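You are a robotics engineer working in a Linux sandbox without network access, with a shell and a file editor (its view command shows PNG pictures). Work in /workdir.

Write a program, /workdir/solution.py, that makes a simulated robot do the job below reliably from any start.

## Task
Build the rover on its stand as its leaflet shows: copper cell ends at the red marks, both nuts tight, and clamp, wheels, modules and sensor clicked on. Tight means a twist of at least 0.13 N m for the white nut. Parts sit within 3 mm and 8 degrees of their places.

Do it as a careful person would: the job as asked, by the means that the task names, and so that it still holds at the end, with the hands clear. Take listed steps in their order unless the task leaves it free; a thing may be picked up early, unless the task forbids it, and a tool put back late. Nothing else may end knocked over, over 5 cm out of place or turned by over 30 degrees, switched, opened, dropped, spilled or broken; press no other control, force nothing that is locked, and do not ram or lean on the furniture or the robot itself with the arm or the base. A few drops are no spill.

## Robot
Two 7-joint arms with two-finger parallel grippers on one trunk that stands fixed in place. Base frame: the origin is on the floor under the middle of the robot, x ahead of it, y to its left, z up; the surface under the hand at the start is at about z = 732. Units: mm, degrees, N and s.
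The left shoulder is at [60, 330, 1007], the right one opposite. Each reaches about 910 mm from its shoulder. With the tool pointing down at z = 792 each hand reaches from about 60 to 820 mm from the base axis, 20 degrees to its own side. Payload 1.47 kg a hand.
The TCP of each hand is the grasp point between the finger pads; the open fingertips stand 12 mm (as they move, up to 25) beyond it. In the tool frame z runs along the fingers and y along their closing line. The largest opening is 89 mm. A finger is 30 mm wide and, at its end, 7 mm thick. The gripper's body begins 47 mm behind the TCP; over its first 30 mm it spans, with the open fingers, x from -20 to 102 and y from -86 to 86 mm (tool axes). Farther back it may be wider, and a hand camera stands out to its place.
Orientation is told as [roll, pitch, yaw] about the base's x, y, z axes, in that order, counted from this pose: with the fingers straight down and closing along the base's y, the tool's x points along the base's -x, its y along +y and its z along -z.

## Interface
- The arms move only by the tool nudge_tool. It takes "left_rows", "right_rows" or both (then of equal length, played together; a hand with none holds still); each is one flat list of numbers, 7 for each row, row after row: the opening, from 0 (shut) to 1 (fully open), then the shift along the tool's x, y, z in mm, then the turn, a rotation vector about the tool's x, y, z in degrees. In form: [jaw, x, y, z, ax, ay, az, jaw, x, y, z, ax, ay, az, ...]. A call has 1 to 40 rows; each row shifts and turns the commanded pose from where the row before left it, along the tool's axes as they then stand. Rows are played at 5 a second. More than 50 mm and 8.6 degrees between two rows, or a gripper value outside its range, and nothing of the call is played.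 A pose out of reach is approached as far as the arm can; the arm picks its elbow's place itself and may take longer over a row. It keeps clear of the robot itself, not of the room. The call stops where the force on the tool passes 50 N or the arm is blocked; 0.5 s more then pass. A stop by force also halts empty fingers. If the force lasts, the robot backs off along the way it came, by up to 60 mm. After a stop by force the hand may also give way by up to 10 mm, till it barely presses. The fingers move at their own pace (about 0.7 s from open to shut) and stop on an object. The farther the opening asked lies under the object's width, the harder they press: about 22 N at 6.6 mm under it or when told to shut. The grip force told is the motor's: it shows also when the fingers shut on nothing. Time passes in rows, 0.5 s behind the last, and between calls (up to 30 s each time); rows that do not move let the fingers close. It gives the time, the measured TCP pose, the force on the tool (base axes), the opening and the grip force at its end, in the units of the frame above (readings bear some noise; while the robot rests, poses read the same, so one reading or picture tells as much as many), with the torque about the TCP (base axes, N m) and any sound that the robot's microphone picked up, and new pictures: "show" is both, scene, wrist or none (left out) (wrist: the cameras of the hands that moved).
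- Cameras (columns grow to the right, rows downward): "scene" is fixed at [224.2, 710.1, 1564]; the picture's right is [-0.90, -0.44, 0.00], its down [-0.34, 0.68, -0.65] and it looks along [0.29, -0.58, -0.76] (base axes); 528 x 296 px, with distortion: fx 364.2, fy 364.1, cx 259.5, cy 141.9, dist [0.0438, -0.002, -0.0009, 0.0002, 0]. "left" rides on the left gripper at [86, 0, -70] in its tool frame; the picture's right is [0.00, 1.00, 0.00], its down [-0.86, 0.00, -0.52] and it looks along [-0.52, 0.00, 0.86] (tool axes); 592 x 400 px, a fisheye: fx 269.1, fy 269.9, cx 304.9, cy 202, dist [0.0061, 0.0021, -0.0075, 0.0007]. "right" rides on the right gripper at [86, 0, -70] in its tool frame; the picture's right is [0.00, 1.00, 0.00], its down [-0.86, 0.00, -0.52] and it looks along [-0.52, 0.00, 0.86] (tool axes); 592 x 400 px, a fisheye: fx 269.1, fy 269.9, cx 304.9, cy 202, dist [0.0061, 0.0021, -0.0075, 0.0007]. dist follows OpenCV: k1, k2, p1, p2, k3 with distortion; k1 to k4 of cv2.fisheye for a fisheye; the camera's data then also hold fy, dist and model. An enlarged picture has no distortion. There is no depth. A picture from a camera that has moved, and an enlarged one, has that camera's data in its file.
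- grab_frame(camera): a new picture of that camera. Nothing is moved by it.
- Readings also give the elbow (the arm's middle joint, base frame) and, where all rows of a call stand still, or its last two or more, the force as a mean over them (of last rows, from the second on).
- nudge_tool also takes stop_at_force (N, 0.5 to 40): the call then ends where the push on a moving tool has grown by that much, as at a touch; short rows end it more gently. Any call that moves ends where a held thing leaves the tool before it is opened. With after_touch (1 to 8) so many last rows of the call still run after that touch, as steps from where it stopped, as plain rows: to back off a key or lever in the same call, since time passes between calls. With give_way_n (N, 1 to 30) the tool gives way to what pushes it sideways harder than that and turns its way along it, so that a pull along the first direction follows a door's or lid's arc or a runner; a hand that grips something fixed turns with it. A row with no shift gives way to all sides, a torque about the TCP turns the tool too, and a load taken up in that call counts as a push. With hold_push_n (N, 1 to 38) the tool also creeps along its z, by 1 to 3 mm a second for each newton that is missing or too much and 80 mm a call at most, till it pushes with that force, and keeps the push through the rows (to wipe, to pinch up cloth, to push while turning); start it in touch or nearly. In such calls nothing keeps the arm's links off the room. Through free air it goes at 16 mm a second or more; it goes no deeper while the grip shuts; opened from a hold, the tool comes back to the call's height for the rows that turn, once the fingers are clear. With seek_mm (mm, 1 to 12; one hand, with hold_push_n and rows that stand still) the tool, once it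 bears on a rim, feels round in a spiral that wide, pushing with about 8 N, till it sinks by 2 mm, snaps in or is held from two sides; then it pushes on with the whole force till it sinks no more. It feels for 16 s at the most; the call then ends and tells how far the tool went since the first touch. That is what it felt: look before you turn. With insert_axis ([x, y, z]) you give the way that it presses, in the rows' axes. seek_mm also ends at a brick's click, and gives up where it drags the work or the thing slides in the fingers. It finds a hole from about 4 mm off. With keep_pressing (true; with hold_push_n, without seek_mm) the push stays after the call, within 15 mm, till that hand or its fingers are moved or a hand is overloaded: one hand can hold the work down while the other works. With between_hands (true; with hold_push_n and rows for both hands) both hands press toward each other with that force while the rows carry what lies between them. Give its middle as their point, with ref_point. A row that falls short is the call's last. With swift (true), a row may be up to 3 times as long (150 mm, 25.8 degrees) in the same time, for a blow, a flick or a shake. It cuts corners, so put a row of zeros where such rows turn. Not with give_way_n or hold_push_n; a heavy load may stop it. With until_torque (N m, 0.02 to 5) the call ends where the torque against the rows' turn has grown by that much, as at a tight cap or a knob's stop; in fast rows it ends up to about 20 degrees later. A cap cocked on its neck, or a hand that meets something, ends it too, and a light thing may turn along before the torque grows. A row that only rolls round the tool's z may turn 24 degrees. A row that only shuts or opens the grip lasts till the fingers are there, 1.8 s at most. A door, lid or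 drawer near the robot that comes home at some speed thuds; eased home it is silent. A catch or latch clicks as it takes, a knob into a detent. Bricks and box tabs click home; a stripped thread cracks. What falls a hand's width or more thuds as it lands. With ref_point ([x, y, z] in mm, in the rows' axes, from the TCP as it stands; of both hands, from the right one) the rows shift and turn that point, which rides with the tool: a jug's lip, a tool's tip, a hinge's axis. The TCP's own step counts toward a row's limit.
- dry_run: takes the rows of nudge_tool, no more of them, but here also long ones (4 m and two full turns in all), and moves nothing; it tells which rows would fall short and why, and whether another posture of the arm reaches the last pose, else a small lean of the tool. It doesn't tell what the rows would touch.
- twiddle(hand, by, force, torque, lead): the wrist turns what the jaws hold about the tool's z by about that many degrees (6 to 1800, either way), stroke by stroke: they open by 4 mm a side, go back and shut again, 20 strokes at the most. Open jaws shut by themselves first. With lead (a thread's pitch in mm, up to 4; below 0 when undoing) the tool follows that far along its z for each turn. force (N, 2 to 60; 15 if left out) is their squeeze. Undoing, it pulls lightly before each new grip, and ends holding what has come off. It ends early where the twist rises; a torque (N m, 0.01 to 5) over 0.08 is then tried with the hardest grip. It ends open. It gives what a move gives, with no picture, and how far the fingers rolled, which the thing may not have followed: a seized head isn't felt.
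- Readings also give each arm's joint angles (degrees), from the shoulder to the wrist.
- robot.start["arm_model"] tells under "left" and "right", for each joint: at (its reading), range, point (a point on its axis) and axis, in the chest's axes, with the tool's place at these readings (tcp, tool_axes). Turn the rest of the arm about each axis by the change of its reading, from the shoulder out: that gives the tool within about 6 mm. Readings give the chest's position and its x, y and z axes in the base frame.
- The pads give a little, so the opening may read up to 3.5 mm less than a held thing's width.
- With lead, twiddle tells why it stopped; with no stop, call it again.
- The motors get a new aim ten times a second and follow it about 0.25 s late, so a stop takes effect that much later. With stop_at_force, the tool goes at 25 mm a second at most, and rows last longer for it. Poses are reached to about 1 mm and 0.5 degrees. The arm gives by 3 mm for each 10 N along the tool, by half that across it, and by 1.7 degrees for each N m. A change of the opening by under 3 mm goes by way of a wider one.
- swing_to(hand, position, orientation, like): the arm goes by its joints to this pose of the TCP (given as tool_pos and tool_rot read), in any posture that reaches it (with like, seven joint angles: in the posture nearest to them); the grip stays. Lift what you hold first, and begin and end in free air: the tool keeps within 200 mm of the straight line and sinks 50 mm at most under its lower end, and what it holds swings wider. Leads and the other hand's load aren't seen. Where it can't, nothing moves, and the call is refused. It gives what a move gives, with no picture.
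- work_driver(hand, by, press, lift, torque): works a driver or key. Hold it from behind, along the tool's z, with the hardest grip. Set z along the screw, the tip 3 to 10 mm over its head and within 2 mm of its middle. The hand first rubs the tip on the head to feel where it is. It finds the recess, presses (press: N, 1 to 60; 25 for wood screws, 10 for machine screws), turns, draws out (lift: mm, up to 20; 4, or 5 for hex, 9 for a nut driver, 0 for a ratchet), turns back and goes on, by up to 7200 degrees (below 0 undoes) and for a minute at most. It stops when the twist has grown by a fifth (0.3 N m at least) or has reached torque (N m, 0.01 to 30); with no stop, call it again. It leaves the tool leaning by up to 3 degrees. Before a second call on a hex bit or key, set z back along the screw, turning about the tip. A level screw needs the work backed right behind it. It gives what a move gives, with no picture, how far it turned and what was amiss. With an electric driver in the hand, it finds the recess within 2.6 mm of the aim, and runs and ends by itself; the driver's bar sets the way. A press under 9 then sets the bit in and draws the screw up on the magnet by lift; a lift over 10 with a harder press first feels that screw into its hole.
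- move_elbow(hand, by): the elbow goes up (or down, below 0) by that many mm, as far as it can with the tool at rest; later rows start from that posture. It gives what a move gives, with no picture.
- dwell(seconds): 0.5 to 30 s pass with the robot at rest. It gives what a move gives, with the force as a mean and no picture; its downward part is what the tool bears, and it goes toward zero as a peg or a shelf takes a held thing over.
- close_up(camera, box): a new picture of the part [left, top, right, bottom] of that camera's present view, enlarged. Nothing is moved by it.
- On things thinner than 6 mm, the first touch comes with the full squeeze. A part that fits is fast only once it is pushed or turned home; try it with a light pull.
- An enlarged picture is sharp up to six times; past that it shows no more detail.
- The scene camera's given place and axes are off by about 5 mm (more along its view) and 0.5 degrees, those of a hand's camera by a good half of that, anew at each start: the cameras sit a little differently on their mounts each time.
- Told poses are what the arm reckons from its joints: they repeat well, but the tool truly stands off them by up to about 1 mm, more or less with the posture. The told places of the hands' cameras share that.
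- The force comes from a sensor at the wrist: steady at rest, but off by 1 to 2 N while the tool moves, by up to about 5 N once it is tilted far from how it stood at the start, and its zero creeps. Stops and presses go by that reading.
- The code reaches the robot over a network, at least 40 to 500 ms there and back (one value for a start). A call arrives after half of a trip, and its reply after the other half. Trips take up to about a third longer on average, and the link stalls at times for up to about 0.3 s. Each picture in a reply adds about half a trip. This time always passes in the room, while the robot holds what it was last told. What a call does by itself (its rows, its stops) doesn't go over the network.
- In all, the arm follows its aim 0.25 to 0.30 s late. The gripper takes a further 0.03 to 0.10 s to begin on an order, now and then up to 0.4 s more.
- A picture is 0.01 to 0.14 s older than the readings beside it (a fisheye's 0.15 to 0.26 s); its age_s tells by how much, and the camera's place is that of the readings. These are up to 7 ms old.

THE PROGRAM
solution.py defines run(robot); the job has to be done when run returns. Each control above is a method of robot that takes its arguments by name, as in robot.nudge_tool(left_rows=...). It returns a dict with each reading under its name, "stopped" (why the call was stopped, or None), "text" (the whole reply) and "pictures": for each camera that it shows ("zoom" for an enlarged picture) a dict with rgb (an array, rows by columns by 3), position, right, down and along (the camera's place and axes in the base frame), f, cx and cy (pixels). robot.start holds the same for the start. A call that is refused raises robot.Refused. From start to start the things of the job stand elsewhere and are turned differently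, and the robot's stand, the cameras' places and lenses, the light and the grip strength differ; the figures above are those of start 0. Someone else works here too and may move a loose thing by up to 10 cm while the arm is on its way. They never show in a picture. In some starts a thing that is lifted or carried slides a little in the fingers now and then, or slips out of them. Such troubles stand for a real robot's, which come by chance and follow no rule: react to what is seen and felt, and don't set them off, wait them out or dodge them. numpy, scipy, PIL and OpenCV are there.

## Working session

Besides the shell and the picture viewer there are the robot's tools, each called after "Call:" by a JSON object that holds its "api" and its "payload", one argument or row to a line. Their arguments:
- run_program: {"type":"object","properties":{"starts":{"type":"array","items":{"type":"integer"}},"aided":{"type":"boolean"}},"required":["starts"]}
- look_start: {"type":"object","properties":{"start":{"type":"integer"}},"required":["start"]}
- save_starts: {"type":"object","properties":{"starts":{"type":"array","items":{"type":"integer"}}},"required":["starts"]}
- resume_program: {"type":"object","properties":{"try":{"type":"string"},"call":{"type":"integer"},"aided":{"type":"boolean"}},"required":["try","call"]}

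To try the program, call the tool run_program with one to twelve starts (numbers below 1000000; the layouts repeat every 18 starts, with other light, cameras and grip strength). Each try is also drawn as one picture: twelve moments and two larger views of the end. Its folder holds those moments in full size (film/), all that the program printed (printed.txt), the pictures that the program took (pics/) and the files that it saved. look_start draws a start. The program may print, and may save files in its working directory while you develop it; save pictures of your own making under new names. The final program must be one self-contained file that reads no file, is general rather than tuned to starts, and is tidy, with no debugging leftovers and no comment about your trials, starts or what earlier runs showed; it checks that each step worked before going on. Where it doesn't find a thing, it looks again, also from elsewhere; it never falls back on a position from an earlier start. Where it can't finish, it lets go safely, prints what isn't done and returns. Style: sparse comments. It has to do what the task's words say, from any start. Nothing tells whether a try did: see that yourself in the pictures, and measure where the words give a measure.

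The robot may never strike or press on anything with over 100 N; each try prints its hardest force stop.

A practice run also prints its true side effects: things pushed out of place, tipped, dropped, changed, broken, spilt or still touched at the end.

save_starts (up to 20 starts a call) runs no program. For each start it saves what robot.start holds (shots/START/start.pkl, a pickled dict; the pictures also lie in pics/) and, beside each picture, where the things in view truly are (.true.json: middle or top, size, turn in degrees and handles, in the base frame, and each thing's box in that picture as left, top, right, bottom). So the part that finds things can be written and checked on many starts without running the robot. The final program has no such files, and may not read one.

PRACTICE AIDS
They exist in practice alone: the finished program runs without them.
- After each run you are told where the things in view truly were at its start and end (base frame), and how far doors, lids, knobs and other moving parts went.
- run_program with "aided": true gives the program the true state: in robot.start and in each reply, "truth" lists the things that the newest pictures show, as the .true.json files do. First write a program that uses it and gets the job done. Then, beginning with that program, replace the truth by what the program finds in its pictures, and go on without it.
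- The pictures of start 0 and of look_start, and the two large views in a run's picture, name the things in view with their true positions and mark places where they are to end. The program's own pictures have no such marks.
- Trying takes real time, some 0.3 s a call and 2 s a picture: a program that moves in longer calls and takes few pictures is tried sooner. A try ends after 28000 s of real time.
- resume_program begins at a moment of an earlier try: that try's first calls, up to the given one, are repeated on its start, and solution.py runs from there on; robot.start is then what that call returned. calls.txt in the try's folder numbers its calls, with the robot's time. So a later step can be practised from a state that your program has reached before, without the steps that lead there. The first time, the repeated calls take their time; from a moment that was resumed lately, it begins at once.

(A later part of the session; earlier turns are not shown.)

```bash
cd /workdir && cat src/c_match.py src/d_parts.py src/e_arm.py
```

```text
class Plan:
    """Tints on a level grid, blended from the views that see it steeply but without the lamp's glare."""

    def __init__(self, views, centre, half, step, others=()):
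        xs, ys = (np.arange(-int(h / step), int(h / step) + 1) * step for h in np.broadcast_to(half, 2))
        self.points = np.stack(np.broadcast_arrays(xs[:, None], ys, 0.0), -1) + centre
        self.centre, self.step, self.eye = centre, step, views[0].eye if len(views) == 1 else None
        self.tints, total = 0, 0
        for view in views:
            seen = view.shows(self.points)
            seen[seen] = ~view.hides(self.points[seen], others)
            distance = np.linalg.norm(view.eye - self.points, axis=-1)
            steep = (view.eye[2] - centre[2]) / distance
            weight = np.float32(seen * (300 / distance) ** 2 * steep ** 8 * (1 - 0.85 * steep ** 60))
            self.tints, total = self.tints + weight * classify(view.sample(self.points)), total + weight
        self.seen = total > 0
        self.tints = np.where(self.seen, self.tints / np.maximum(total, 1e-12), 0.3).astype(np.float32)

    def flatten(self, points):
        """Where points show on the grid's level."""
        return points if self.eye is None else self.eye + (points - self.eye) * (self.centre - self.eye)[2] / (points[..., 2:] - self.eye[2])

    def read(self, layer, points):
        index = (self.flatten(points) - self.points[0, 0])[..., :2] / self.step
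        return ndimage.map_coordinates(layer, np.moveaxis(index, -1, 0), order=1)

    def draw(self, shape, pose, grid, grow=0.0):
        """The shape's tint at each grid point, or -1."""
        back, points = inverse(pose), grid.reshape(-1, 3)
        eye = points + 300 * Z if self.eye is None else self.eye
        return shape.cast(apply(back, eye), apply(back, points), grow)[1].reshape(grid.shape[:2])

    def window(self, shape, pose):
        index = (self.flatten(apply(pose, shape.corners())) - self.points[0, 0])[:, :2] / self.step
        return tuple(slice(max(int(i.min()) - 4, 0), max(int(i.max()) + 5, 0)) for i in index.T)

    def scores(self, shape, poses):
        """For each pose, how well the shape matches when shifted from the grid's centre to each grid point."""
        tints, corners = shape.tints(), shape.corners()
        layers = [self.tints[t] for t in tints] + [(1 - self.tints[[t for t in tints if t > STEEL]].max(0)) * (0.6 + 0.4 * self.tints[TABLE])]
        rim = int(round(4 / self.step))
        for pose in poses:
            reach = np.abs(self.flatten(apply(pose, corners)) - self.centre).max(0)[:2]
            xs, ys = (np.arange(-n, n + 1) * self.step for n in (reach / self.step).astype(int) + rim + 1)
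            drawn = self.draw(shape, pose, np.stack(np.broadcast_arrays(xs[:, None], ys, 0.0), -1) + self.centre)
            masks = [drawn == t for t in tints] + [ndimage.binary_dilation(drawn >= 0, iterations=rim) & (drawn < 0)]
            shares = np.array([np.sqrt(m.sum()) * (1 if t > STEEL else 0.5) for m, t in zip(masks, tints)])
            shares = np.r_[0.65 * shares / shares.sum(), 0.35]
            yield np.exp(sum(share * np.log(0.03 + np.maximum(cv2.filter2D(layer, -1, np.float32(mask / mask.sum()), borderType=cv2.BORDER_CONSTANT), 0))
                             for share, layer, mask in zip(shares, layers, masks) if share > 0))

    def match(self, shape, poses):
        """The best score at each grid point, and which pose gave it."""
        scores = list(self.scores(shape, poses))
        return np.max(scores, 0), np.argmax(scores, 0)

    def erase(self, shape, pose):
        """Takes a known thing out, so that nothing else is found in it."""
        window = self.window(shape, pose)
        self.tints[(slice(None), *window)] *= self.draw(shape, pose, self.points[window], 2.0) < 0

    def explained(self, things):
        """How far known things account for the colour at each grid point."""
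        share = np.zeros(self.seen.shape, np.float32)
        for shape, pose in things:
            window = self.window(shape, pose)
            drawn = self.draw(shape, pose, self.points[window])
            for tint in np.unique(drawn[drawn >= 0]):
                near = ndimage.binary_dilation(drawn == tint, iterations=int(3 / self.step + 0.9))
                share[window] = np.maximum(share[window], near * ramp(self.tints[tint][window], 0.1, 0.7))
        return share * self.seen

    def traces(self, kind, things):
        """How much of a kind's main tint, in patches of about its size, is not accounted for."""
        layer = self.tints[kind.shape.tints()[-1]] * self.seen * (1 - self.explained(things))
        narrow, wide = (cv2.GaussianBlur(layer, (0, 0), size * kind.radius / self.step) for size in (0.6, 1.3))
        return narrow - wide


# ---------------------------------------------------------------- the kit

TABLE_HEIGHT, STAND = 732.0, 26.0
STUDS, THREAD = (-27.0, 76.0), 5.5
SOCKETS = (-29.2, 3.3, 67.6)
SLOTS = (-26.25, -8.75, 8.75, 26.25)


def chassis_shape():
    """The chassis on its stand. Origin in the middle of the plate's top, x to the front."""
    shape = Shape().box(both(89.7), both(44.7), (-4, 0), ORANGE)
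    shape.box(both(96.4), both(30), (-STAND, -1.2), TABLE, edges=False).box((7, 45), both(51.5), (-STAND, -1.2), TABLE, edges=False)
    for side in (-1, 1):
        shape.pocket(-51, side * 33, (64.7, 18.7), 2.5, 0, 6, 1, ORANGE)
    shape.pocket(25, 0, (75, 59), 2.5, 0, 4, 1, ORANGE)
    shape.box((-57.9, -44.1), both(7.75), (0, 22), ORANGE).box((-54, -48), both(3), (22, 30.5), ORANGE)
    for x in STUDS:
        shape.box((x - 3.9, x + 3.9), both(14.8), (0, 24), ORANGE).rod(2, (x, 0, 29.2), 2.5, 10.4, STEEL)
    return shape


def motor_shape():
    shape = Shape().box((-32, 8.2), both(11.05), (0, 18), YELLOW, fillet=1.8)
    shape.rod(0, (18.4, 0, 9), 9, 21.4, STEEL).rod(0, (30.55, 0, 9), 8.45, 2.9, DARK)
    return shape.rod(2, (-20, 0, 20.5), 5, 6, WHITE).rod(2, (-20, 0, 28.3), 3, 9.6, WHITE)


def wheel_shape():
    return Shape().rod(2, (0, 0, 8), 27.93, 16, DARK).rod(2, (0, 0, 8), 19.93, 16.02, PALE)


def clamp_shape():
    return Shape().box(both(7.9), both(41.9), both(4.35), DARK).outline(both(3.2), both(3.2), 4.35).outline(both(3.2), both(3.2), -4.35)


def holder_shape():
    shape = Shape().box(both(35.4), both(26), (0, 2.7), DARK, edges=False)
    for side in (-1, 1):
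        shape.box(both(36.85), (side * 25.9, side * 28.87), (0.1, 14.3), DARK)
    for x in np.arange(-2, 3) * 17.5:
        shape.box((x - 0.45, x + 0.45), both(25.9), (2.7 * (abs(x) < 30), 11), DARK)
    return shape


def cell_shape():
    return Shape().rod(1, (0, -8.1, 0), 7.08, 33.7, TEAL).rod(1, (0, 16.2, 0), 7.08, 14.9, COPPER).rod(1, (0, 24.3, 0), 2.5, 1.3, STEEL)


def deck_shape():
    shape = Shape().box(both(76.93), both(27.92), (0, 3), PURPLE)
    for x in STUDS:
        shape.ring(2, (x - 37, 0, 3), 2.95)
    for x in SOCKETS:
        shape.pocket(x, 0, (9.15, 26.55), 2.5, 3, 10.5, 1.05, DARK)
    return shape


def nut_shape():
    return Shape().rod(2, (0, 0, 8.95), 10.5, 10.1, WHITE).rod(2, (0, 0, 2), 6.3, 4, WHITE).ring(2, (0, 0, 14), 2.75)


def plug():
    return Shape().box(both(4.4), both(13), (0, 6.3), DARK)


def module_shape(tint, top, height):
    return plug().box(both(9.4), both(17.9), (6.2, 9.4), tint).box(both(top[0]), both(top[1]), (9.4, height), DARK)


def sensor_shape():
    shape = plug().box((-5.3, -2.6), both(21.9), (6.2, 28), BLUE)
    return shape.rod(0, (1.85, -12.5, 17.85), 8, 8.9, STEEL).rod(0, (1.85, 12.5, 17.85), 8, 8.9, STEEL)


def stable_ups(corners):
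    """The directions that can point up while a body with its weight at the origin lies still."""
    ups, a = [], np.radians(np.arange(0, 360, 15))
    for up in (Z, -Z, X, -X, Y, -Y, *-ConvexHull(corners).equations[:, :3]):
        height = -(corners @ up).min()
        foot = corners[corners @ up < 0.7 - height] @ onto(up, Z).T
        if (foot[:, :2] @ [np.cos(a), np.sin(a)]).max(0).min() > 0.11 * height and all(up @ other < 0.985 for other in ups):
            ups.append(up)
    return np.array(ups)


class Kind:
    """A sort of part. pinches are ways to hold it: closing axis, width, middle and half size of the faces that the pads meet.

    spin: the axis about which it is round; flips: the axes about which half a turn leaves it the same;
    rest: how high above the table it may lie; tips: the last angle of a quarter turn that it makes by its own weight."""

    def __init__(self, name, shape, count, pinches, spin=None, flips=(), rest=0.0, tips=0.0):
        self.name, self.shape, self.count, self.spin, self.rest, self.tips = name, shape, count, spin, rest, tips
        self.pinches = [(axis, width, np.array(middle, float), np.array(half, float)) for axis, width, middle, half in pinches]
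        self.corners = shape.corners()
        self.middle = np.mean(shape.extent(), axis=0)
        self.radius = np.linalg.norm(self.corners - self.middle, axis=1).max()
        self.points = surface(shape.bounds(), 6.0)
        turns = [axis * 180 for axis in flips] if spin is None else [spin * by for by in range(15, 360, 15)]
        self.twins = [np.eye(4)] + [frame(axes=turn(vector)) for vector in turns]
        self.ups, self.faces = stable_ups(self.corners - shape.centroid()), []
        for up in self.ups:
            if all((apply(twin, up) @ axes[2]) < 0.985 for twin in self.twins for axes in self.faces):
                self.faces.append(onto(up, Z))

    def resting(self, axes, spot):
        """The pose with these axes that has the part's middle over a spot and its lowest point on it."""
        position = spot - axes @ self.middle
        position[2] = spot[2] - (self.corners @ axes[2]).min()
        return frame(position, axes)

    def level(self, axes):
        """The nearest axes with which the part lies still on a table."""
        ups = self.ups
        if self.spin is not None:
            along = ups @ self.spin[:, None]
            ups = unit(along * self.spin + np.sqrt(1 - np.minimum(along ** 2, 1)) * unit(axes[2] * (1 - self.spin)))
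        return onto(axes @ ups[(ups @ axes[2]).argmax()], Z) @ axes

    def settled(self, pose, floor):
        return self.upright(self.resting(self.level(pose[:3, :3]), np.r_[apply(pose, self.middle)[:2], floor]))

    def released(self, now, up):
        """The direction that points up when the part is let go, so that it comes to lie with another one up."""
        return unit(up + unit(np.round(now)) * np.tan(np.radians(self.tips)))

    def tilt(self, up, other):
        """The angle between two of the part's directions, up to its symmetry."""
        return min(angle(apply(twin, up), other) for twin in self.twins)

    def lies_at(self, pose, seat):
        if self.spin is None:
            swing = min(apart(pose @ twin, seat)[1] for twin in self.twins)
        else:
            swing = angle(pose[:3, :3] @ self.spin, seat[:3, :3] @ self.spin)
        return swing < 5 and np.linalg.norm(apply(pose, self.middle) - apply(seat, self.middle)) < 2.8

    def upright(self, pose):
        """The same pose, spun about the part's own axis to a standard angle if it is round."""
        if self.spin is None or abs(pose[2, :3] @ self.spin) > 0.7:
            return pose
        mark, up = np.roll(self.spin, 1), pose[2, :3]
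        return pose @ frame(axes=turn(self.spin * np.degrees(np.arctan2(up @ np.cross(self.spin, mark), up @ mark))))


CHASSIS = chassis_shape()
MODULE_PINCHES = [(Y, 36, (0, 0, 8), (9, 0, 1.5)), (X, 19, (0, 0, 8), (0, 15, 1.5))]
DECK = Kind("deck", deck_shape(), 1, [(X, 14.1, (3.3, 0, 8), (0, 15, 2.7)), (Y, 56, (3, 0, 1.5), (15, 0, 1.5))], rest=8)
WHEEL = Kind("wheel", wheel_shape(), 2, [(X, 55.9, (0, 0, 8), (0, 2, 8))], spin=Z)
MOTOR = Kind("motor", motor_shape(), 2, [(X, 64, (0, 0, 9), (0, 7, 7)), (Y, 22, (-4, 0, 9), (10, 0, 8)), (Z, 18, (4, 0, 9), (8, 9, 0))], tips=15)
HOLDER = Kind("holder", holder_shape(), 1, [(Y, 58, (0, 0, 7), (15, 0, 7)), (X, 73, (0, 0, 6), (0, 15, 5))], flips=(Z,))
CELL = Kind("cell", cell_shape(), 4, [(Y, 50, (0, 0, 0), (5, 0, 5)), (X, 14.2, (0, 0, 0), (0, 15, 2))], spin=Y, rest=3)
DRIVER = Kind("driver", module_shape(RED, (6.93, 7.95), 20.3), 1, MODULE_PINCHES, flips=(Z,))
CONTROLLER = Kind("controller", module_shape(GREEN, (4.9, 14.9), 13.95), 1, MODULE_PINCHES, flips=(Z,))
NUT = Kind("nut", nut_shape(), 2, [(Y, 21, (0, 0, 9), (2, 0, 5))], spin=Z)
SENSOR = Kind("sensor", sensor_shape(), 1, [(Y, 44, (-4, 0, 17), (1.5, 0, 10)), (Y, 42.5, (2, 0, 17.85), (4, 0, 1)), (X, 11.7, (0.5, 0, 18), (0, 15, 7))])
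CLAMP = Kind("clamp", clamp_shape(), 1, [(X, 16, (0, 0, 0), (0, 42, 4.5)), (Y, 84, (0, 0, 0), (8, 0, 4.5)), (Z, 9, (0, 0, 0), (8, 42, 0))], flips=(X, Y, Z))
KINDS = [DECK, WHEEL, MOTOR, HOLDER, CELL, DRIVER, CONTROLLER, NUT, SENSOR, CLAMP]


class Part:
    """pose is in the base frame while the part is loose; fitted is its pose on the chassis once it is in place."""

    def __init__(self, kind, pose):
        self.kind, self.pose, self.fitted, self.view = kind, pose, None, None

    @property
    def bottom(self):
        return apply(self.pose, self.kind.corners)[:, 2].min()

    @property
    def middle(self):
        return apply(self.pose, self.kind.middle)


class Job:
    """A part's seat on the chassis or on an earlier part, and the grips that can bring it there.

    grips: fingertip place and camera heading in the base's frame, width, leans and a handicap.
    way: the direction in which the part goes on; depth: how far it travels from first touch to its seat;
    drop: how far above its seat it is let go."""

    def __init__(self, name, kind, seat, grips, depth, base=None, way=-Z, clicks=False, drop=0.0):
        self.name, self.kind, self.seat, self.depth, self.base = name, kind, seat, depth, base
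        self.way, self.clicks, self.drop, self.part = way, clicks, drop, None
        self.grips = []
        for tip, yaw, width, leans, handicap in grips:
            for side, lean, roll in itertools.product((0, 180), leans, (0, -15, 15, -30, 30) if kind is WHEEL else (0,)):
                axes = hand_axes(yaw + side, lean)
                tool = frame(np.array(tip) + Z * 15 * np.sin(np.radians(abs(lean))) - axes[:, 2] * tip_depth(width), axes)
                self.grips.append((frame(axes=turn(Z * roll)) @ inverse(seat) @ tool, width, handicap + abs(lean) / 20 + abs(roll) / 30))


def leaflet():
    jobs, level, leaning = [], (0,), (0, -12, 12)
    for side, name in ((1, "left"), (-1, "right")):
        seat = frame((-51, side * 24, 11), turn(X * -90 * side))
        jobs.append(Job(name + " motor", MOTOR, seat, [((-48, side * 33, 9), 0, 18, leaning, 0), ((-51, side * 33, 8.5), 90, 64, level, 1)], 6))
    jobs.append(Job("clamp", CLAMP, frame((-51, 0, 26.5)), [((-51, 12, 24), 90, 16, level, 0)], 9, clicks=True))
    for side, name in ((1, "left"), (-1, "right")):
        seat = frame((-71, side * 47.5, 11), turn(X * -90 * side))
        jobs.append(Job(name + " wheel", WHEEL, seat, [((-71, side * 62, 4), 90, 55.9, level, 0)], 10, way=-side * Y, clicks=True))
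    holder = Job("holder", HOLDER, frame((25, 0, 0)), [((25, 0, 6.5), 0, 58, leaning, 0)], 4)
    cells = [Job(f"cell {k + 1}", CELL, frame((x, 0, 10.4)), [((x, 0, 11.9), 0, 50, level, 0)], 11.2, holder, drop=3.7) for k, x in enumerate(SLOTS)]
    deck = Job("deck", DECK, frame((37, 0, 24)), [((40.3, 0, 28.3), 90, 14.1, leaning, 0), ((40, 0, 22), 0, 56, leaning, 1)], 11)
    nuts = [Job(name + " nut", NUT, frame((x, 0, 27)), [((x, 0, 35.7), yaw, 21, level, 0) for yaw in (0, 90)], 8)
            for name, x in zip(("rear", "front"), STUDS)]
    modules = [Job(kind.name, kind, frame((x, 0, 4.2)), [((x + dx, 0, z), 0, width, leaning, 0)], 6.5, deck, clicks=True)
               for kind, x, dx, z, width in zip((DRIVER, CONTROLLER, SENSOR), SOCKETS, (0, 0, -1), (7.7, 7.7, 14), (36, 36, 44))]
    return jobs + [holder, *cells, deck, *nuts, *modules]


# ---------------------------------------------------------------- the arms

OPEN = 88.7
STILL = [0.0] * 6
CAMERA = frame((86.4, 0, -69.5), np.array([[0, -0.855, -0.519], [1, 0, 0], [0, -0.519, 0.855]]))


class Trouble(Exception):
    """A step went wrong in a way that looking again may mend."""


class Kinematics:
    def __init__(self, model, chest):
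        self.points = apply(chest, model["point"])
        self.axes = unit(np.array(model["axis"]) @ chest[:3, :3].T)
        self.at = np.array(model["at"], float)
        self.low, self.high = np.array(model["range"], float).T
        self.tool = chest @ frame(model["tcp"], np.array(model["tool_axes"], float).T)
        self.shoulder = self.points[0]
        self.span = np.linalg.norm(np.diff(self.points[[0, 3, 4]], axis=0), axis=1).sum()

    def forward(self, q):
        R, t = np.tile(np.eye(3), (len(q), 1, 1)), np.zeros((len(q), 3))
        points, axes = [], []
        for k in range(7):
            points.append(R @ self.points[k] + t)
            axes.append(R @ self.axes[k])
            R = R @ turn((q[:, k:k + 1] - self.at[k]) * self.axes[k])
            t = points[-1] - R @ self.points[k]
        return R @ self.tool[:3, 3] + t, R @ self.tool[:3, :3], np.stack(points, 1), np.stack(axes, 1)

    def solve(self, poses):
        """Elbow-up postures for tool poses, with a cost for each that is infinite out of reach or with the wrist straight."""
        poses = np.array(poses).reshape(-1, 4, 4)
        out = poses[:, :3, 3] - 247 * poses[:, :3, 2] - self.shoulder
        bearing = np.degrees(np.arctan2(out[:, 1], out[:, 0]))
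        rest = np.tile([0.0, 10, 0, 110, 0, 60, 0], (len(poses), 1))
        rest[:, 0] = bearing * self.axes[0, 2]
        _, R, _, axes = self.forward(rest)
        swing = Rotation.from_matrix(poses[:, :3, :3] @ R.transpose(0, 2, 1)).as_quat()
        roll = 2 * np.degrees(np.arctan2((swing[:, :3] * axes[:, 6]).sum(1), swing[:, 3]))
        rest[:, 6] = (roll + 180) % 360 - 180
        q, weight = rest.copy(), np.array([1, 0.3, 1, 0.3, 1, 0.3, 0.0])
        for step in range(45):
            q = np.clip(q, self.low + 10, self.high - 10)
            t, R, points, axes = self.forward(q)
            error = np.hstack([(poses[:, :3, 3] - t) / 4, turn_of(poses[:, :3, :3] @ R.transpose(0, 2, 1))])
            J = np.concatenate([np.radians(np.cross(axes, t[:, None] - points)) / 4, axes], 2)
            stiff = 0.01 + 50 * ((q < self.low + 10.01) | (q > self.high - 10.01))
            pull = 0.01 * weight * (rest - q) * 0.3 * (step < 30)
            move = np.linalg.solve(J @ J.transpose(0, 2, 1) + stiff[:, :, None] * np.eye(7),
                                   J @ error[:, :, None] + pull[:, :, None])[:, :, 0]
            q = q + move * np.minimum(1, 20 / np.abs(move).max(1, keepdims=True).clip(1e-9))
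        slack = self.span - np.linalg.norm(points[:, 4] - self.shoulder, axis=1)
        margin = np.minimum(q - self.low, self.high - q).min(1)
        cost = np.maximum(35 - margin, 0) / 15 + np.maximum(40 - slack, 0) / 15 + np.maximum(32 - q[:, 5], 0) / 10
        fine = (np.abs(error).max(1) < 0.5) & (slack > 6) & (q[:, 5] > 18) & (points[:, 3, 2] > self.shoulder[2] - 20)
        return q, np.where(fine, cost, np.inf)
```

```bash
cd /workdir && cat src/f_hand.py src/g_room.py
```

```text
def tip_depth(gap):
    """How far the fingertips stand beyond the TCP at an opening."""
    return np.sqrt(52.5 ** 2 - (gap / 2 - 10) ** 2) - 27.7


def fingers(gap):
    shape, tip, g = Shape(), tip_depth(gap), gap / 2
    for s in (-1, 1):
        shape.box(both(15), (s * g, s * (g + 6.7)), (tip - 38, tip), DARK)
        shape.box(both(8), (s * (g + 6), s * (g + 13.2)), (tip - 40, tip - 8), DARK)
        shape.box(both(12.5), (s * (g + 2), s * (g + 20)), (-75, tip - 39), DARK)
        shape.box(both(8), (s * (g + 15), s * (g + 34)), (-80, tip - 50), DARK)
        shape.box(both(6), (s * (g + 25), s * (g + 52 - 0.11 * gap)), (-90, tip - 60), DARK)
    return shape.box((-22, 27), both(52), (-110, -45), DARK)


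@lru_cache(None)
def hand_points(gap):
    """Points on the fingertips and on the rest of the hand, in the tool's frame."""
    boxes = fingers(gap).bounds()
    body = Shape().box((73, 109), both(20), (-98, -62), DARK).box((27, 80), both(15), (-125, -90), DARK)
    body.box((-55, -30), both(14), (-115, -80), DARK).box(both(38), both(42), (-290, -125), DARK)
    return surface(boxes[0:2] + boxes[5:7], 5.0), surface(boxes[2:5] + boxes[7:] + body.bounds(), 14.0)


class Link:
    """The robot and its latest readings."""

    def __init__(self, robot):
        self.robot, self.readings, self.snaps = robot, dict(robot.start), 0

    def call(self, control, **arguments):
        try:
            reply = getattr(self.robot, control)(**arguments)
        except self.robot.Refused as refusal:
            raise Trouble(f"{control} was refused: {refusal}") from refusal
        if "time_s" in reply:
            self.readings = reply
        self.snaps += any("snap" in line or "click" in line for line in reply["text"].splitlines() if line.startswith("heard"))
        return reply


class Hand:
    """An arm with its gripper and camera. aim is the pose that it was last told to hold.

    bias takes the tool's readings to the frame in which the camera's place is told.
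    setbacks are the goals at which something went wrong."""

    def __init__(self, link, name, side):
        self.link, self.name, self.side = link, name, side
        start = link.readings
        chest = frame(start["chest position"], np.array(start["chest axes"]).T)
        self.arm = Kinematics(start["arm_model"][name], chest)
        self.lens = {k: v for k, v in start["pictures"][name].items() if k != "rgb"}
        self.size = np.array(start["pictures"][name]["rgb"].shape[1::-1])
        self.bias = np.zeros(3)
        self.aim, self.goal, self.opening, self.setbacks = self.pose, self.pose, OPEN, []
        self.mount, self.balance, self.chassis = np.eye(4), np.float32([1.04, 1, 0.92]), None

    def reading(self, what):
        return np.array(self.link.readings[f"{self.name}_{what}"], float)

    @property
    def pose(self):
        return frame(self.reading("tool_pos") + self.bias, Rotation.from_euler("xyz", self.reading("tool_rot"), degrees=True).as_matrix() @ DOWN)

    @property
    def gap(self):
        return float(self.reading("finger_gap"))

    def effort(self, poses):
        """How awkward poses are for the arm, counting setbacks near them."""
        poses = np.array(poses)
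        cost = self.arm.solve(poses)[1]
        for setback in self.setbacks:
            cost += 1.5 * (np.linalg.norm((poses - setback)[:, :3, 3], axis=1) < 50) * (np.abs(poses - setback)[:, :3, :3].max((1, 2)) < 0.2)
        return cost

    def rows(self, path, step):
        rows, here = [], self.aim
        for goal in path:
            shift, swing = goal[:3, 3] - here[:3, 3], turn_of(here[:3, :3].T @ goal[:3, :3])
            n = int(max(1, np.ceil(np.linalg.norm(shift) / step), np.ceil(np.linalg.norm(swing) / 8.0)))
            rows += [[*((here[:3, :3] @ turn(swing * k / n)).T @ shift / n), *(swing / n)] for k in range(n)]
            here = goal
        return rows

    def play(self, rows, **options):
        jaw = float(np.clip(self.opening / OPEN, 0, 1))
        for k in range(0, len(rows), 40):
            flat = [float(v) for row in rows[k:k + 40] for v in (jaw, *row)]
            reply = self.link.call("nudge_tool", **{self.name + "_rows": flat}, **options)
            if reply["stopped"]:
                break
        if reply["stopped"] or "hold_push_n" in options or "give_way_n" in options:
            self.aim = self.pose
        return reply

    def move(self, *path, step=40.0, **options):
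        self.goal = path[-1]
        reply = self.play(self.rows(path, step) + [STILL], **options)
        if not reply["stopped"]:
            self.aim = path[-1]
        return reply

    def reach(self, *path, step=40.0):
        """A move through free air that has to arrive."""
        for _ in range(2):
            stopped = self.move(*path, step=step)["stopped"]
            shift, swing = apart(self.pose, path[-1])
            if shift < 2.5 and swing < 1.2:
                return
            self.aim, path = self.pose, path[-1:]
            if stopped or shift > 15:
                break
        raise Trouble(f"the {self.name} hand did not arrive ({stopped})")

    def set_opening(self, opening):
        self.opening = opening
        return self.play([STILL])

    def press(self, way, force, rows=(STILL,) * 5, **options):
        return self.play(rows, hold_push_n=force, insert_axis=(way @ self.aim[:3, :3]).tolist(), **options)

    def swing(self, goal):
        angles = Rotation.from_matrix(goal[:3, :3] @ DOWN).as_euler("xyz", degrees=True)
        self.link.call("swing_to", hand=self.name, position=goal[:3, 3].tolist(), orientation=angles.tolist(), like=self.arm.solve(goal)[0][0].tolist())
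        self.aim = goal if apart(goal, self.pose)[0] < 2.5 else self.pose

    def sweep(self, start, goal):
        """Poses from start to goal, turning the way round that the wrist allows, and more upright on the way if need be."""
        def bearing(T):
            return heading(T[:3, 3] - 247 * T[:3, 2] - self.arm.shoulder)

        (yaw, tilt), (end_yaw, end_tilt) = split_yaw(start), split_yaw(goal)
        wrist = (self.arm.solve(goal)[0][0, 6] - self.reading("joint angles")[6]) * (self.arm.axes[6] @ self.arm.tool[:3, 2])
        roll = bearing(goal) - bearing(start) - wrist
        by = (end_yaw - yaw - roll + 180) % 360 - 180 + roll
        n = int(max(np.linalg.norm(goal[:3, 3] - start[:3, 3]) / 38, np.hypot(by, np.linalg.norm(end_tilt - tilt)) / 7.5)) + 1

        def path(righting):
            return [frame(start[:3, 3] + s * (goal - start)[:3, 3],
                          turn(Z * (yaw + s * by)) @ turn((tilt + s * (end_tilt - tilt)) * (1 - righting * np.sin(np.pi * s))) @ DOWN)
                    for s in np.linspace(0, 1, n + 1)]

        return min(map(path, (0, 0.5, 1)), key=lambda poses: np.isinf(self.arm.solve(poses[::2])[1]).sum())

    @property
    def contorted(self):
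        """Whether the arm has left the posture that the plans assume."""
        return np.abs(self.reading("joint angles") - self.arm.solve(self.pose)[0][0]).max() > 80

    def view(self, picture):
        told = told_camera(picture)
        view = View(picture, told @ self.mount, self.balance)
        view.told, view.tool = told, told @ inverse(CAMERA)
        view.covers = [(fingers(self.gap), view.tool)]
        return view

    def look(self, points=None):
        """The whole picture, or an enlargement that takes in the points."""
        if points is None:
            view = self.view(self.link.call("grab_frame", camera=self.name)["pictures"][self.name])
        else:
            uv = project(self.lens, self.pose @ CAMERA @ self.mount, np.array(points, float))
            half = np.clip(np.ptp(uv, axis=0).max() / 2 + 4, 42, 160)
            u, v = np.clip((uv.min(0) + uv.max(0)) / 2, half, self.size - 1 - half)
            box = [int(round(c)) for c in (u - half, v - half, u + half, v + half)]
            view = self.view(self.link.call("close_up", camera=self.name, box=box)["pictures"]["zoom"])
        change = (view.tool - self.pose)[:3, 3]
        self.bias, self.aim = self.bias + change, shifted(self.aim, change)
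        return view

    def command(self, view, goal):
        """What to tell the arm so that the tool, placed as in the view, comes to the goal."""
        return moved(self.aim, twist_between(view.tool, goal))


def sighting(target, yaw, lean, distance):
    """A tool pose whose camera looks at the target from a distance."""
    axes = hand_axes(yaw, lean)
    return frame(target - distance * axes @ CAMERA[:3, 2] - axes @ CAMERA[:3, 3], axes)


# ---------------------------------------------------------------- what stands on the table

def convex(mask):
    hull = cv2.convexHull(cv2.findNonZero(np.uint8(mask)))
    return cv2.fillConvexPoly(np.zeros(mask.shape, np.uint8), hull, 1) > 0


def largest(mask):
    labels, _ = ndimage.label(ndimage.binary_opening(mask, iterations=2))
    return labels == np.argmax(np.bincount(labels.ravel())[1:]) + 1


class Room:
    """The table round the chassis: where the mat is bare, and how high the things off the mat may stand.

    Behind the mat they lean back like the leaflet; beside it they count as tall as a bottle."""

    STEP = 2.0

    def __init__(self, plan):
        self.points, self.floor = plan.points, plan.points[0, 0, 2]
        self.mat = convex(largest(plan.tints[MAT] > 0.5))
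        self.bare = ndimage.binary_closing(plan.tints[MAT] > 0.5) & self.mat
        top = plan.tints[TABLE] > 0.5
        runs = [ndimage.label(top.mean(axis) > 0.15)[0] for axis in (1, 0)]
        self.table = np.outer(*(run == run[len(run) // 2] for run in runs))
        wood = top & (plan.tints[MAT] < 0.5)
        foreign = ndimage.binary_erosion(self.table, iterations=5) & ~wood & ~ndimage.binary_dilation(self.mat, iterations=2)
        foreign = ndimage.binary_opening(foreign, iterations=2)
        behind = self.points[..., 0] > self.points[self.mat][:, 0].max() + 10
        slope = 15 + 1.9 * self.STEP * ndimage.distance_transform_edt(ndimage.binary_closing(foreign, iterations=3))
        self.heights = np.float32(np.where(behind, slope, 95) * foreign)

    def cells(self, points):
        index = np.rint((points[..., :2] - self.points[0, 0, :2]) / self.STEP).astype(int)
        return tuple(np.clip(index[..., k], 0, self.mat.shape[k] - 1) for k in (0, 1))

    def draw(self, shape, pose):
        """The grid window under a shape, and the shape's height in it."""
        window = tuple(slice(max(i.min() - 7, 0), i.max() + 8) for i in self.cells(apply(pose, shape.corners())))
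        points, back = self.points[window].reshape(-1, 3), inverse(pose)
        first = shape.cast(apply(back, points + 400 * Z), apply(back, points), 0.5)[0]
        return window, np.maximum(400 * (1 - first), 0).reshape(self.mat[window].shape)

    def forget(self, shape, pose, bare):
        """Takes a known thing out of what was seen, so that it counts no more once it has been moved."""
        window, heights = self.draw(shape, pose)
        under = ndimage.binary_dilation(heights > 0, iterations=5)
        self.heights[window][under] = 0
        if bare:
            self.bare[window] |= under & self.mat[window]


class Obstacles:
    """Height maps of the room and some shapes, widened by a tight, a near and a far margin."""

    def __init__(self, room, things):
        self.room, heights = room, room.heights.copy()
        for shape, pose in things:
            window, top = room.draw(shape, pose)
            heights[window] = np.maximum(heights[window], top)
        rough = np.maximum(heights, np.float32(room.mat & ~room.bare) * 9)
        self.tight, self.near, self.far = (room.floor + cv2.dilate(source, cv2.getStructuringElement(cv2.MORPH_ELLIPSE, (n, n)))
                                           for source, n in ((heights, 3), (rough, 7), (rough, 17)))

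    def gaps(self, poses, points, *maps):
        poses = np.float32(poses).reshape(-1, 4, 4)
        placed = np.float32(points) @ poses[:, :3, :3].transpose(0, 2, 1) + poses[:, None, :3, 3]
        cells = self.room.cells(placed)
        return [(placed[..., 2] - heights[cells]).min(1) for heights in maps]

    def cost(self, poses, gap):
        """How cramped the hand is at each pose; infinite where it would touch."""
        tips, body = hand_points(round(gap))
        tight, near = self.gaps(poses, tips, self.tight, self.near)
        close, far = self.gaps(poses, body, self.near, self.far)
        return np.where((tight > 0.3) & (close > 3), ramp(near, 0.3, -3) + 1.5 * ramp(far, 15, -5), np.inf)

    def clear(self, poses, gap, load):
        return self.gaps(poses, np.vstack([*hand_points(round(gap)), load]), self.far)[0].min() > 10
```

```bash
cd /workdir && cat src/h_eyes.py
```

```text
# ---------------------------------------------------------------- finding things

def fit_chassis(view, pose, rough):
    if rough:
        pose = Fit(CHASSIS, pose, [view], freedoms(x=4, y=4, c=0.7, z=4, a=1, b=1)).pose
    return Fit(CHASSIS, pose, [view], freedoms(view.camera[:3, :3], x=0.7, y=0.7, z=3 if rough else 1, a=1, b=1, c=1))


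def calibrate(hand, views, pose, felt):
    """Finds how the camera sits on the hand, and where the chassis is by this arm's reckoning. felt is a point on its top."""
    for rough in (True, False):
        fits = [fit_chassis(view, pose, rough) for view in views]
        seen = [(view.told, inverse(view.camera) @ fit.pose,
                 np.linalg.cholesky(np.linalg.inv(np.linalg.inv(fit.information + 1e-6 * np.eye(6)) + np.diag([0.09] * 3 + [0.004] * 3))).T)
                for view, fit in zip(views, fits) if fit.quality > 0.42]
        if len(seen) < 3:
            raise Trouble(f"the {hand.name} camera did not make out the chassis")

        def misfit(x):
            mount, chassis = frame(x[:3], turn(x[3:6])), moved(pose, x[6:])
            return np.concatenate([weight @ twist_between(chassis, told @ mount @ found) for told, found, weight in seen]
                                  + [x[:6] / (3, 3, 5, 0.4, 0.4, 0.4), apply(inverse(chassis), felt)[2:] / 0.15])

        x = least_squares(misfit, np.zeros(12), loss="soft_l1").x
        hand.mount, pose = frame(x[:3], turn(x[3:6])), moved(pose, x[6:])
        for view in views:
            view.camera = view.told @ hand.mount
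    hand.chassis = pose


def balance_on_mat(hand, view, chassis):
    a = np.radians(np.arange(0, 360, 2))
    ring = apply(chassis, np.stack(np.broadcast_arrays(np.outer([120, 130, 140, 150], np.cos(a)), np.outer([75, 85, 95, 105], np.sin(a)), -STAND), -1))
    colours = view.sample(ring)[view.shows(ring)]
    light, a, b = chroma(colours)
    colours = colours[(light > 0.6 * np.percentile(light, 70)) & (np.hypot(a, b) < 0.4)]
    if len(colours) > 40:
        cast = np.median(colours / colours[:, 1:2], 0) / MAT_COLOUR
        hand.balance = np.float32(hand.balance * cast / cast[1])


def headings(kind, axes):
    """The turns about the vertical that have to be tried to match a part lying with these axes."""
    if kind.spin is not None and abs(axes[2] @ kind.spin) > 0.9:
        return np.zeros(1)
    full = 180 if any(np.trace(twin[:3, :3] @ turn(axes[2] * 180)) > 2.5 for twin in kind.twins) else 360
    return np.arange(0, full, np.clip(380 / kind.radius, 5, 15))


def spot_kind(plan, kind, floor, count, allowed):
    """The best few places of a kind of part, lying as it comes, in a plan; with their scores."""
    poses = [kind.resting(turn(Z * yaw), np.r_[plan.centre[:2], floor]) for yaw in headings(kind, np.eye(3))]
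    scores, which = plan.match(kind.shape, poses)
    scores, found = scores * allowed, []
    for _ in range(count):
        at = np.unravel_index(scores.argmax(), scores.shape)
        found.append((float(scores[at]), shifted(poses[which[at]], plan.points[at] - plan.centre)))
        local = apply(inverse(found[-1][1]), plan.points + (0, 0, apply(found[-1][1], kind.middle)[2] - plan.centre[2]))
        lo, hi = kind.shape.extent()
        scores[((local > lo - 6) & (local < hi + 6)).all(-1)] = 0
    return found


def colour_match(kind, pose, view, radius, others, turns=(0,)):
    """For each turn, the best score of a part's colours near a pose in one view, and the pose there."""
    middle = apply(pose, kind.middle)
    plan = Plan([view], middle, 1.3 * kind.radius + radius + 8, max(0.8, kind.radius / 24, view.pixel_size(middle[None])), others)
    near, found = np.linalg.norm(plan.points - middle, axis=-1) <= radius, []
    for by in turns:
        start = turned(pose, Z * by, middle)
        scores = plan.match(kind.shape, [start])[0] * near
        at = np.unravel_index(scores.argmax(), scores.shape)
        found.append((float(scores[at]), shifted(start, plan.points[at] - middle)))
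    return found


def without_spin(kind, pose, freedom):
    if kind.spin is not None:
        axis = pose[:3, :3] @ kind.spin
        freedom[:, 3:] -= np.outer(freedom[:, 3:] @ axis, axis)
    return freedom


def loose_freedoms(kind, pose, view, lateral, depth, yaw, tilt):
    """Freedoms of a lying part: across the line of sight and in yaw first, then along that line and in tilt."""
    sight = unit(apply(pose, kind.middle) - view.eye)
    right = unit(np.cross(sight, view.camera[:3, 1]))
    across = freedoms(np.column_stack([right, np.cross(sight, right), sight]), x=lateral, y=lateral, z=depth)
    turns = without_spin(kind, pose, freedoms(c=yaw, a=tilt, b=tilt))
    return np.vstack([across[:2], turns[:1], across[2:], turns[1:]])


def fit_near(kind, pose, view, others):
    return Fit(kind.shape, pose, [view], loose_freedoms(kind, pose, view, 1.2, 4, 90 / kind.radius + 1, 3), others)


def likely_headings(kind, pose, view, radius, others):
    """Poses near this one, turned about the vertical, whose colours match best; with their scores."""
    found = colour_match(kind, pose, view, radius, others, headings(kind, pose[:3, :3]))
    scores = np.array([score for score, _ in found])
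    return [found[k] for k in np.argsort(-scores) if scores[k] >= max(scores[k - 1], scores[(k + 1) % len(scores)], 0.8 * scores.max())][:3]


def fit_loose(kind, pose, view, others):
    """A lying part's colour score and fit in a close view. Turns and tilts are tried, as it may lie on something."""
    found = likely_headings(kind, pose, view, 11, others)
    best = max((fit_near(kind, start, view, others) for _, start in found), key=lambda fit: fit.quality)
    if best.quality < 0.55 or kind is DECK:
        start, middle = best.pose, apply(best.pose, kind.middle)
        for axis, by in itertools.product((start[:3, k] for k in range(3) if abs(start[2, k]) < 0.7), (-14, -7, 7, 14)):
            if abs(by) * np.abs(np.cross(apply(start, kind.corners) - middle, axis)[:, 2]).max() < 650:
                best = max(best, fit_near(kind, turned(start, axis * by, middle), view, others), key=lambda fit: fit.quality)
    return found[0][0], max(best, fit_near(kind, best.pose, view, others), key=lambda fit: fit.quality)


def laid_flat(kind, fit, view, others, floor):
    """The fit again with the part flat on the table, if the picture bears that out."""
    pose, middle = fit.pose, apply(fit.pose, kind.middle)
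    axes = kind.level(pose[:3, :3])
    flat = kind.resting(axes, np.r_[middle[:2], floor])
    rise = apply(flat, kind.middle)[2] - middle[2]
    if abs(rise) > 2.8 or apart(flat, pose)[1] > 4:
        return fit
    flat = shifted(flat, (view.eye - middle) * (1, 1, 0) * rise / (view.eye - middle)[2])
    free = freedoms(x=1, y=1, z=0.12, a=0.15, b=0.15, c=1 if len(headings(kind, axes)) > 1 else 1e-3)
    again = Fit(kind.shape, flat, [view], free, others, search=False)
    return again if again.quality > fit.quality - 0.06 else fit


def lattice(*ranges):
    return np.stack(np.meshgrid(*ranges), -1).reshape(-1, len(ranges))


class Locator:
    """Finds how a part lies near a spot, on any face or propped on things that reach up to top."""

    def __init__(self, kind, spot, views, others, floor, top):
        self.kind, self.views, self.others, self.floor = kind, views, others, floor
        self.lifts, step = np.arange(0, max(top - floor, 0) + 1, 2.0), max(0.9, kind.radius / 18)
        across = np.arange(-24, 25, 2.0)
        points = lattice(across + spot[0], across + spot[1], np.arange(floor + 4, top + kind.radius, 2))
        plans = [Plan([view], spot, kind.radius + 60, 1.5) for view in views]
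        self.centre = points[sum(plan.read(plan.traces(kind, others), points) for plan in plans).argmax()]
        self.plans = [Plan([view], self.centre, 1.75 * kind.radius + 14, step, others) for view in views]
        for plan in self.plans:
            plan.tints *= 1 - 0.7 * plan.explained(others)
        self.across = np.arange(-9, 10) * step

    def placed(self, axes):
        """The best pose with these axes by its colours, after its score."""
        kind = self.kind
        low = kind.resting(axes, np.r_[self.centre[:2], self.floor])
        lifts = self.lifts[np.argsort(np.abs(apply(low, kind.middle)[2] + self.lifts - self.centre[2]))[:9]]
        pose, shifts = shifted(low, Z * lifts[0]), lattice(self.across, self.across, lifts - lifts[0])
        middle, scores = apply(pose, kind.middle), 1
        for plan in self.plans:
            scores *= plan.read(next(plan.scores(kind.shape, [pose])), plan.flatten(middle + shifts) - plan.flatten(middle) + plan.centre)
        return scores.max() ** (1 / len(self.plans)), shifted(pose, shifts[scores.argmax()])

    def best(self, orientations, count):
        """The best few poses that differ from each other."""
        found = []
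        for score, pose in sorted(map(self.placed, orientations), key=lambda pair: -pair[0]):
            if len(found) < count and all(apart(pose @ twin, other)[1] > 24 for _, other in found for twin in self.kind.twins):
                found.append((score, pose))
        return found

    def climb(self, score, pose):
        for by in (14, 9, 6, 4):
            for axis in np.vstack([np.eye(3), -np.eye(3)]):
                score, pose = max((score, pose), self.placed(turn(axis * by) @ pose[:3, :3]), key=lambda pair: pair[0])
        return score, pose

    def refine(self, pose, *stages):
        """The fit after some stages, each a search over three freedoms with its reach."""
        kind = self.kind
        for names, reach in stages:
            spread = {name: reach if name in names else 0.6 for name in names + "xyzabc"}
            spread.update({name: spread[name] * (60 / kind.radius + 1) for name in "abc"})
            fit = Fit(kind.shape, pose, self.views, without_spin(kind, pose, freedoms(**spread)), self.others)
            pose = fit.pose
        return fit

    def polish(self, fit):
        for names in ("xyz", "zab", "xyc", "xyz", "abc"):
            fit = max(fit, self.refine(fit.pose, (names, 2.2), ("xyz", 0.6)), key=lambda fit: fit.quality)
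        return fit

    def starts(self):
        """Batches of scored poses, from the likeliest on; each says whether the part is propped."""
        kind = self.kind
        lying = [pair for face in kind.faces for pair in self.best([turn(Z * yaw) @ face for yaw in headings(kind, face)], 3)]
        yield lying, False
        anyhow = self.best(Rotation.random(600 // min(len(kind.twins), 4), 0).as_matrix(), 30)
        yield [self.climb(*pair) for pair in sorted(lying, key=lambda pair: -pair[0])[:3] + anyhow[:5]], True
        yield anyhow[5:], True

    def fit(self):
        found, least = [], 0.4
        for starts, propped in self.starts():
            least = max(least, 0.75 * max((score for score, _ in starts), default=0))
            stages = (("xyz", 1.5), ("abc", 0.8)) if propped else (("xyc", 1.2), ("xyc", 0.7))
            fits = sorted(((score, self.refine(pose, *stages)) for score, pose in starts if score > least), key=lambda pair: -pair[1].quality)
            found += [(score * (1 - 0.1 * propped), self.polish(fit) if k < 3 else fit) for k, (score, fit) in enumerate(fits)]
            best = max(found, key=lambda pair: pair[0] * pair[1].evidence)[1] if found else None
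            if best and best.quality > 0.55 and (propped or len(self.lifts) == 1):
                break
        return best if best and best.quality > 0.47 else None


def spokes_out(pose, view, expected):
    """A wheel's pose, turned round if its spokes show on the other face; where no face shows, as expected."""
    over = pose @ frame((0, 0, 16), turn(X * 180))
    sight = unit(apply(inverse(pose), view.eye) - WHEEL.middle)[2]
    if abs(sight) < 0.2:
        return pose if pose[:3, 2] @ expected[:3, 2] > 0 else over
    a, radii = np.radians(np.arange(0, 360, 3)), np.arange(9, 15.1, 0.5)
    rings = apply(pose, np.stack(np.broadcast_arrays(np.outer(radii, np.cos(a)), np.outer(radii, np.sin(a)), 16.0 * (sight > 0)), -1))
    light = ndimage.uniform_filter1d(view.sample(rings).mean(2), 3, axis=0)
    spoked = np.percentile(np.abs(light - np.roll(light, 4, axis=1)), 60) > 0.06 * np.median(light)
    return pose if spoked == (sight > 0) else over


def redness(view, points):
    light, a, _ = chroma(view.sample(points))
    return np.mean(ramp(light, 0.25, 0.45) * ramp(a, 0.15, 0.35))
```

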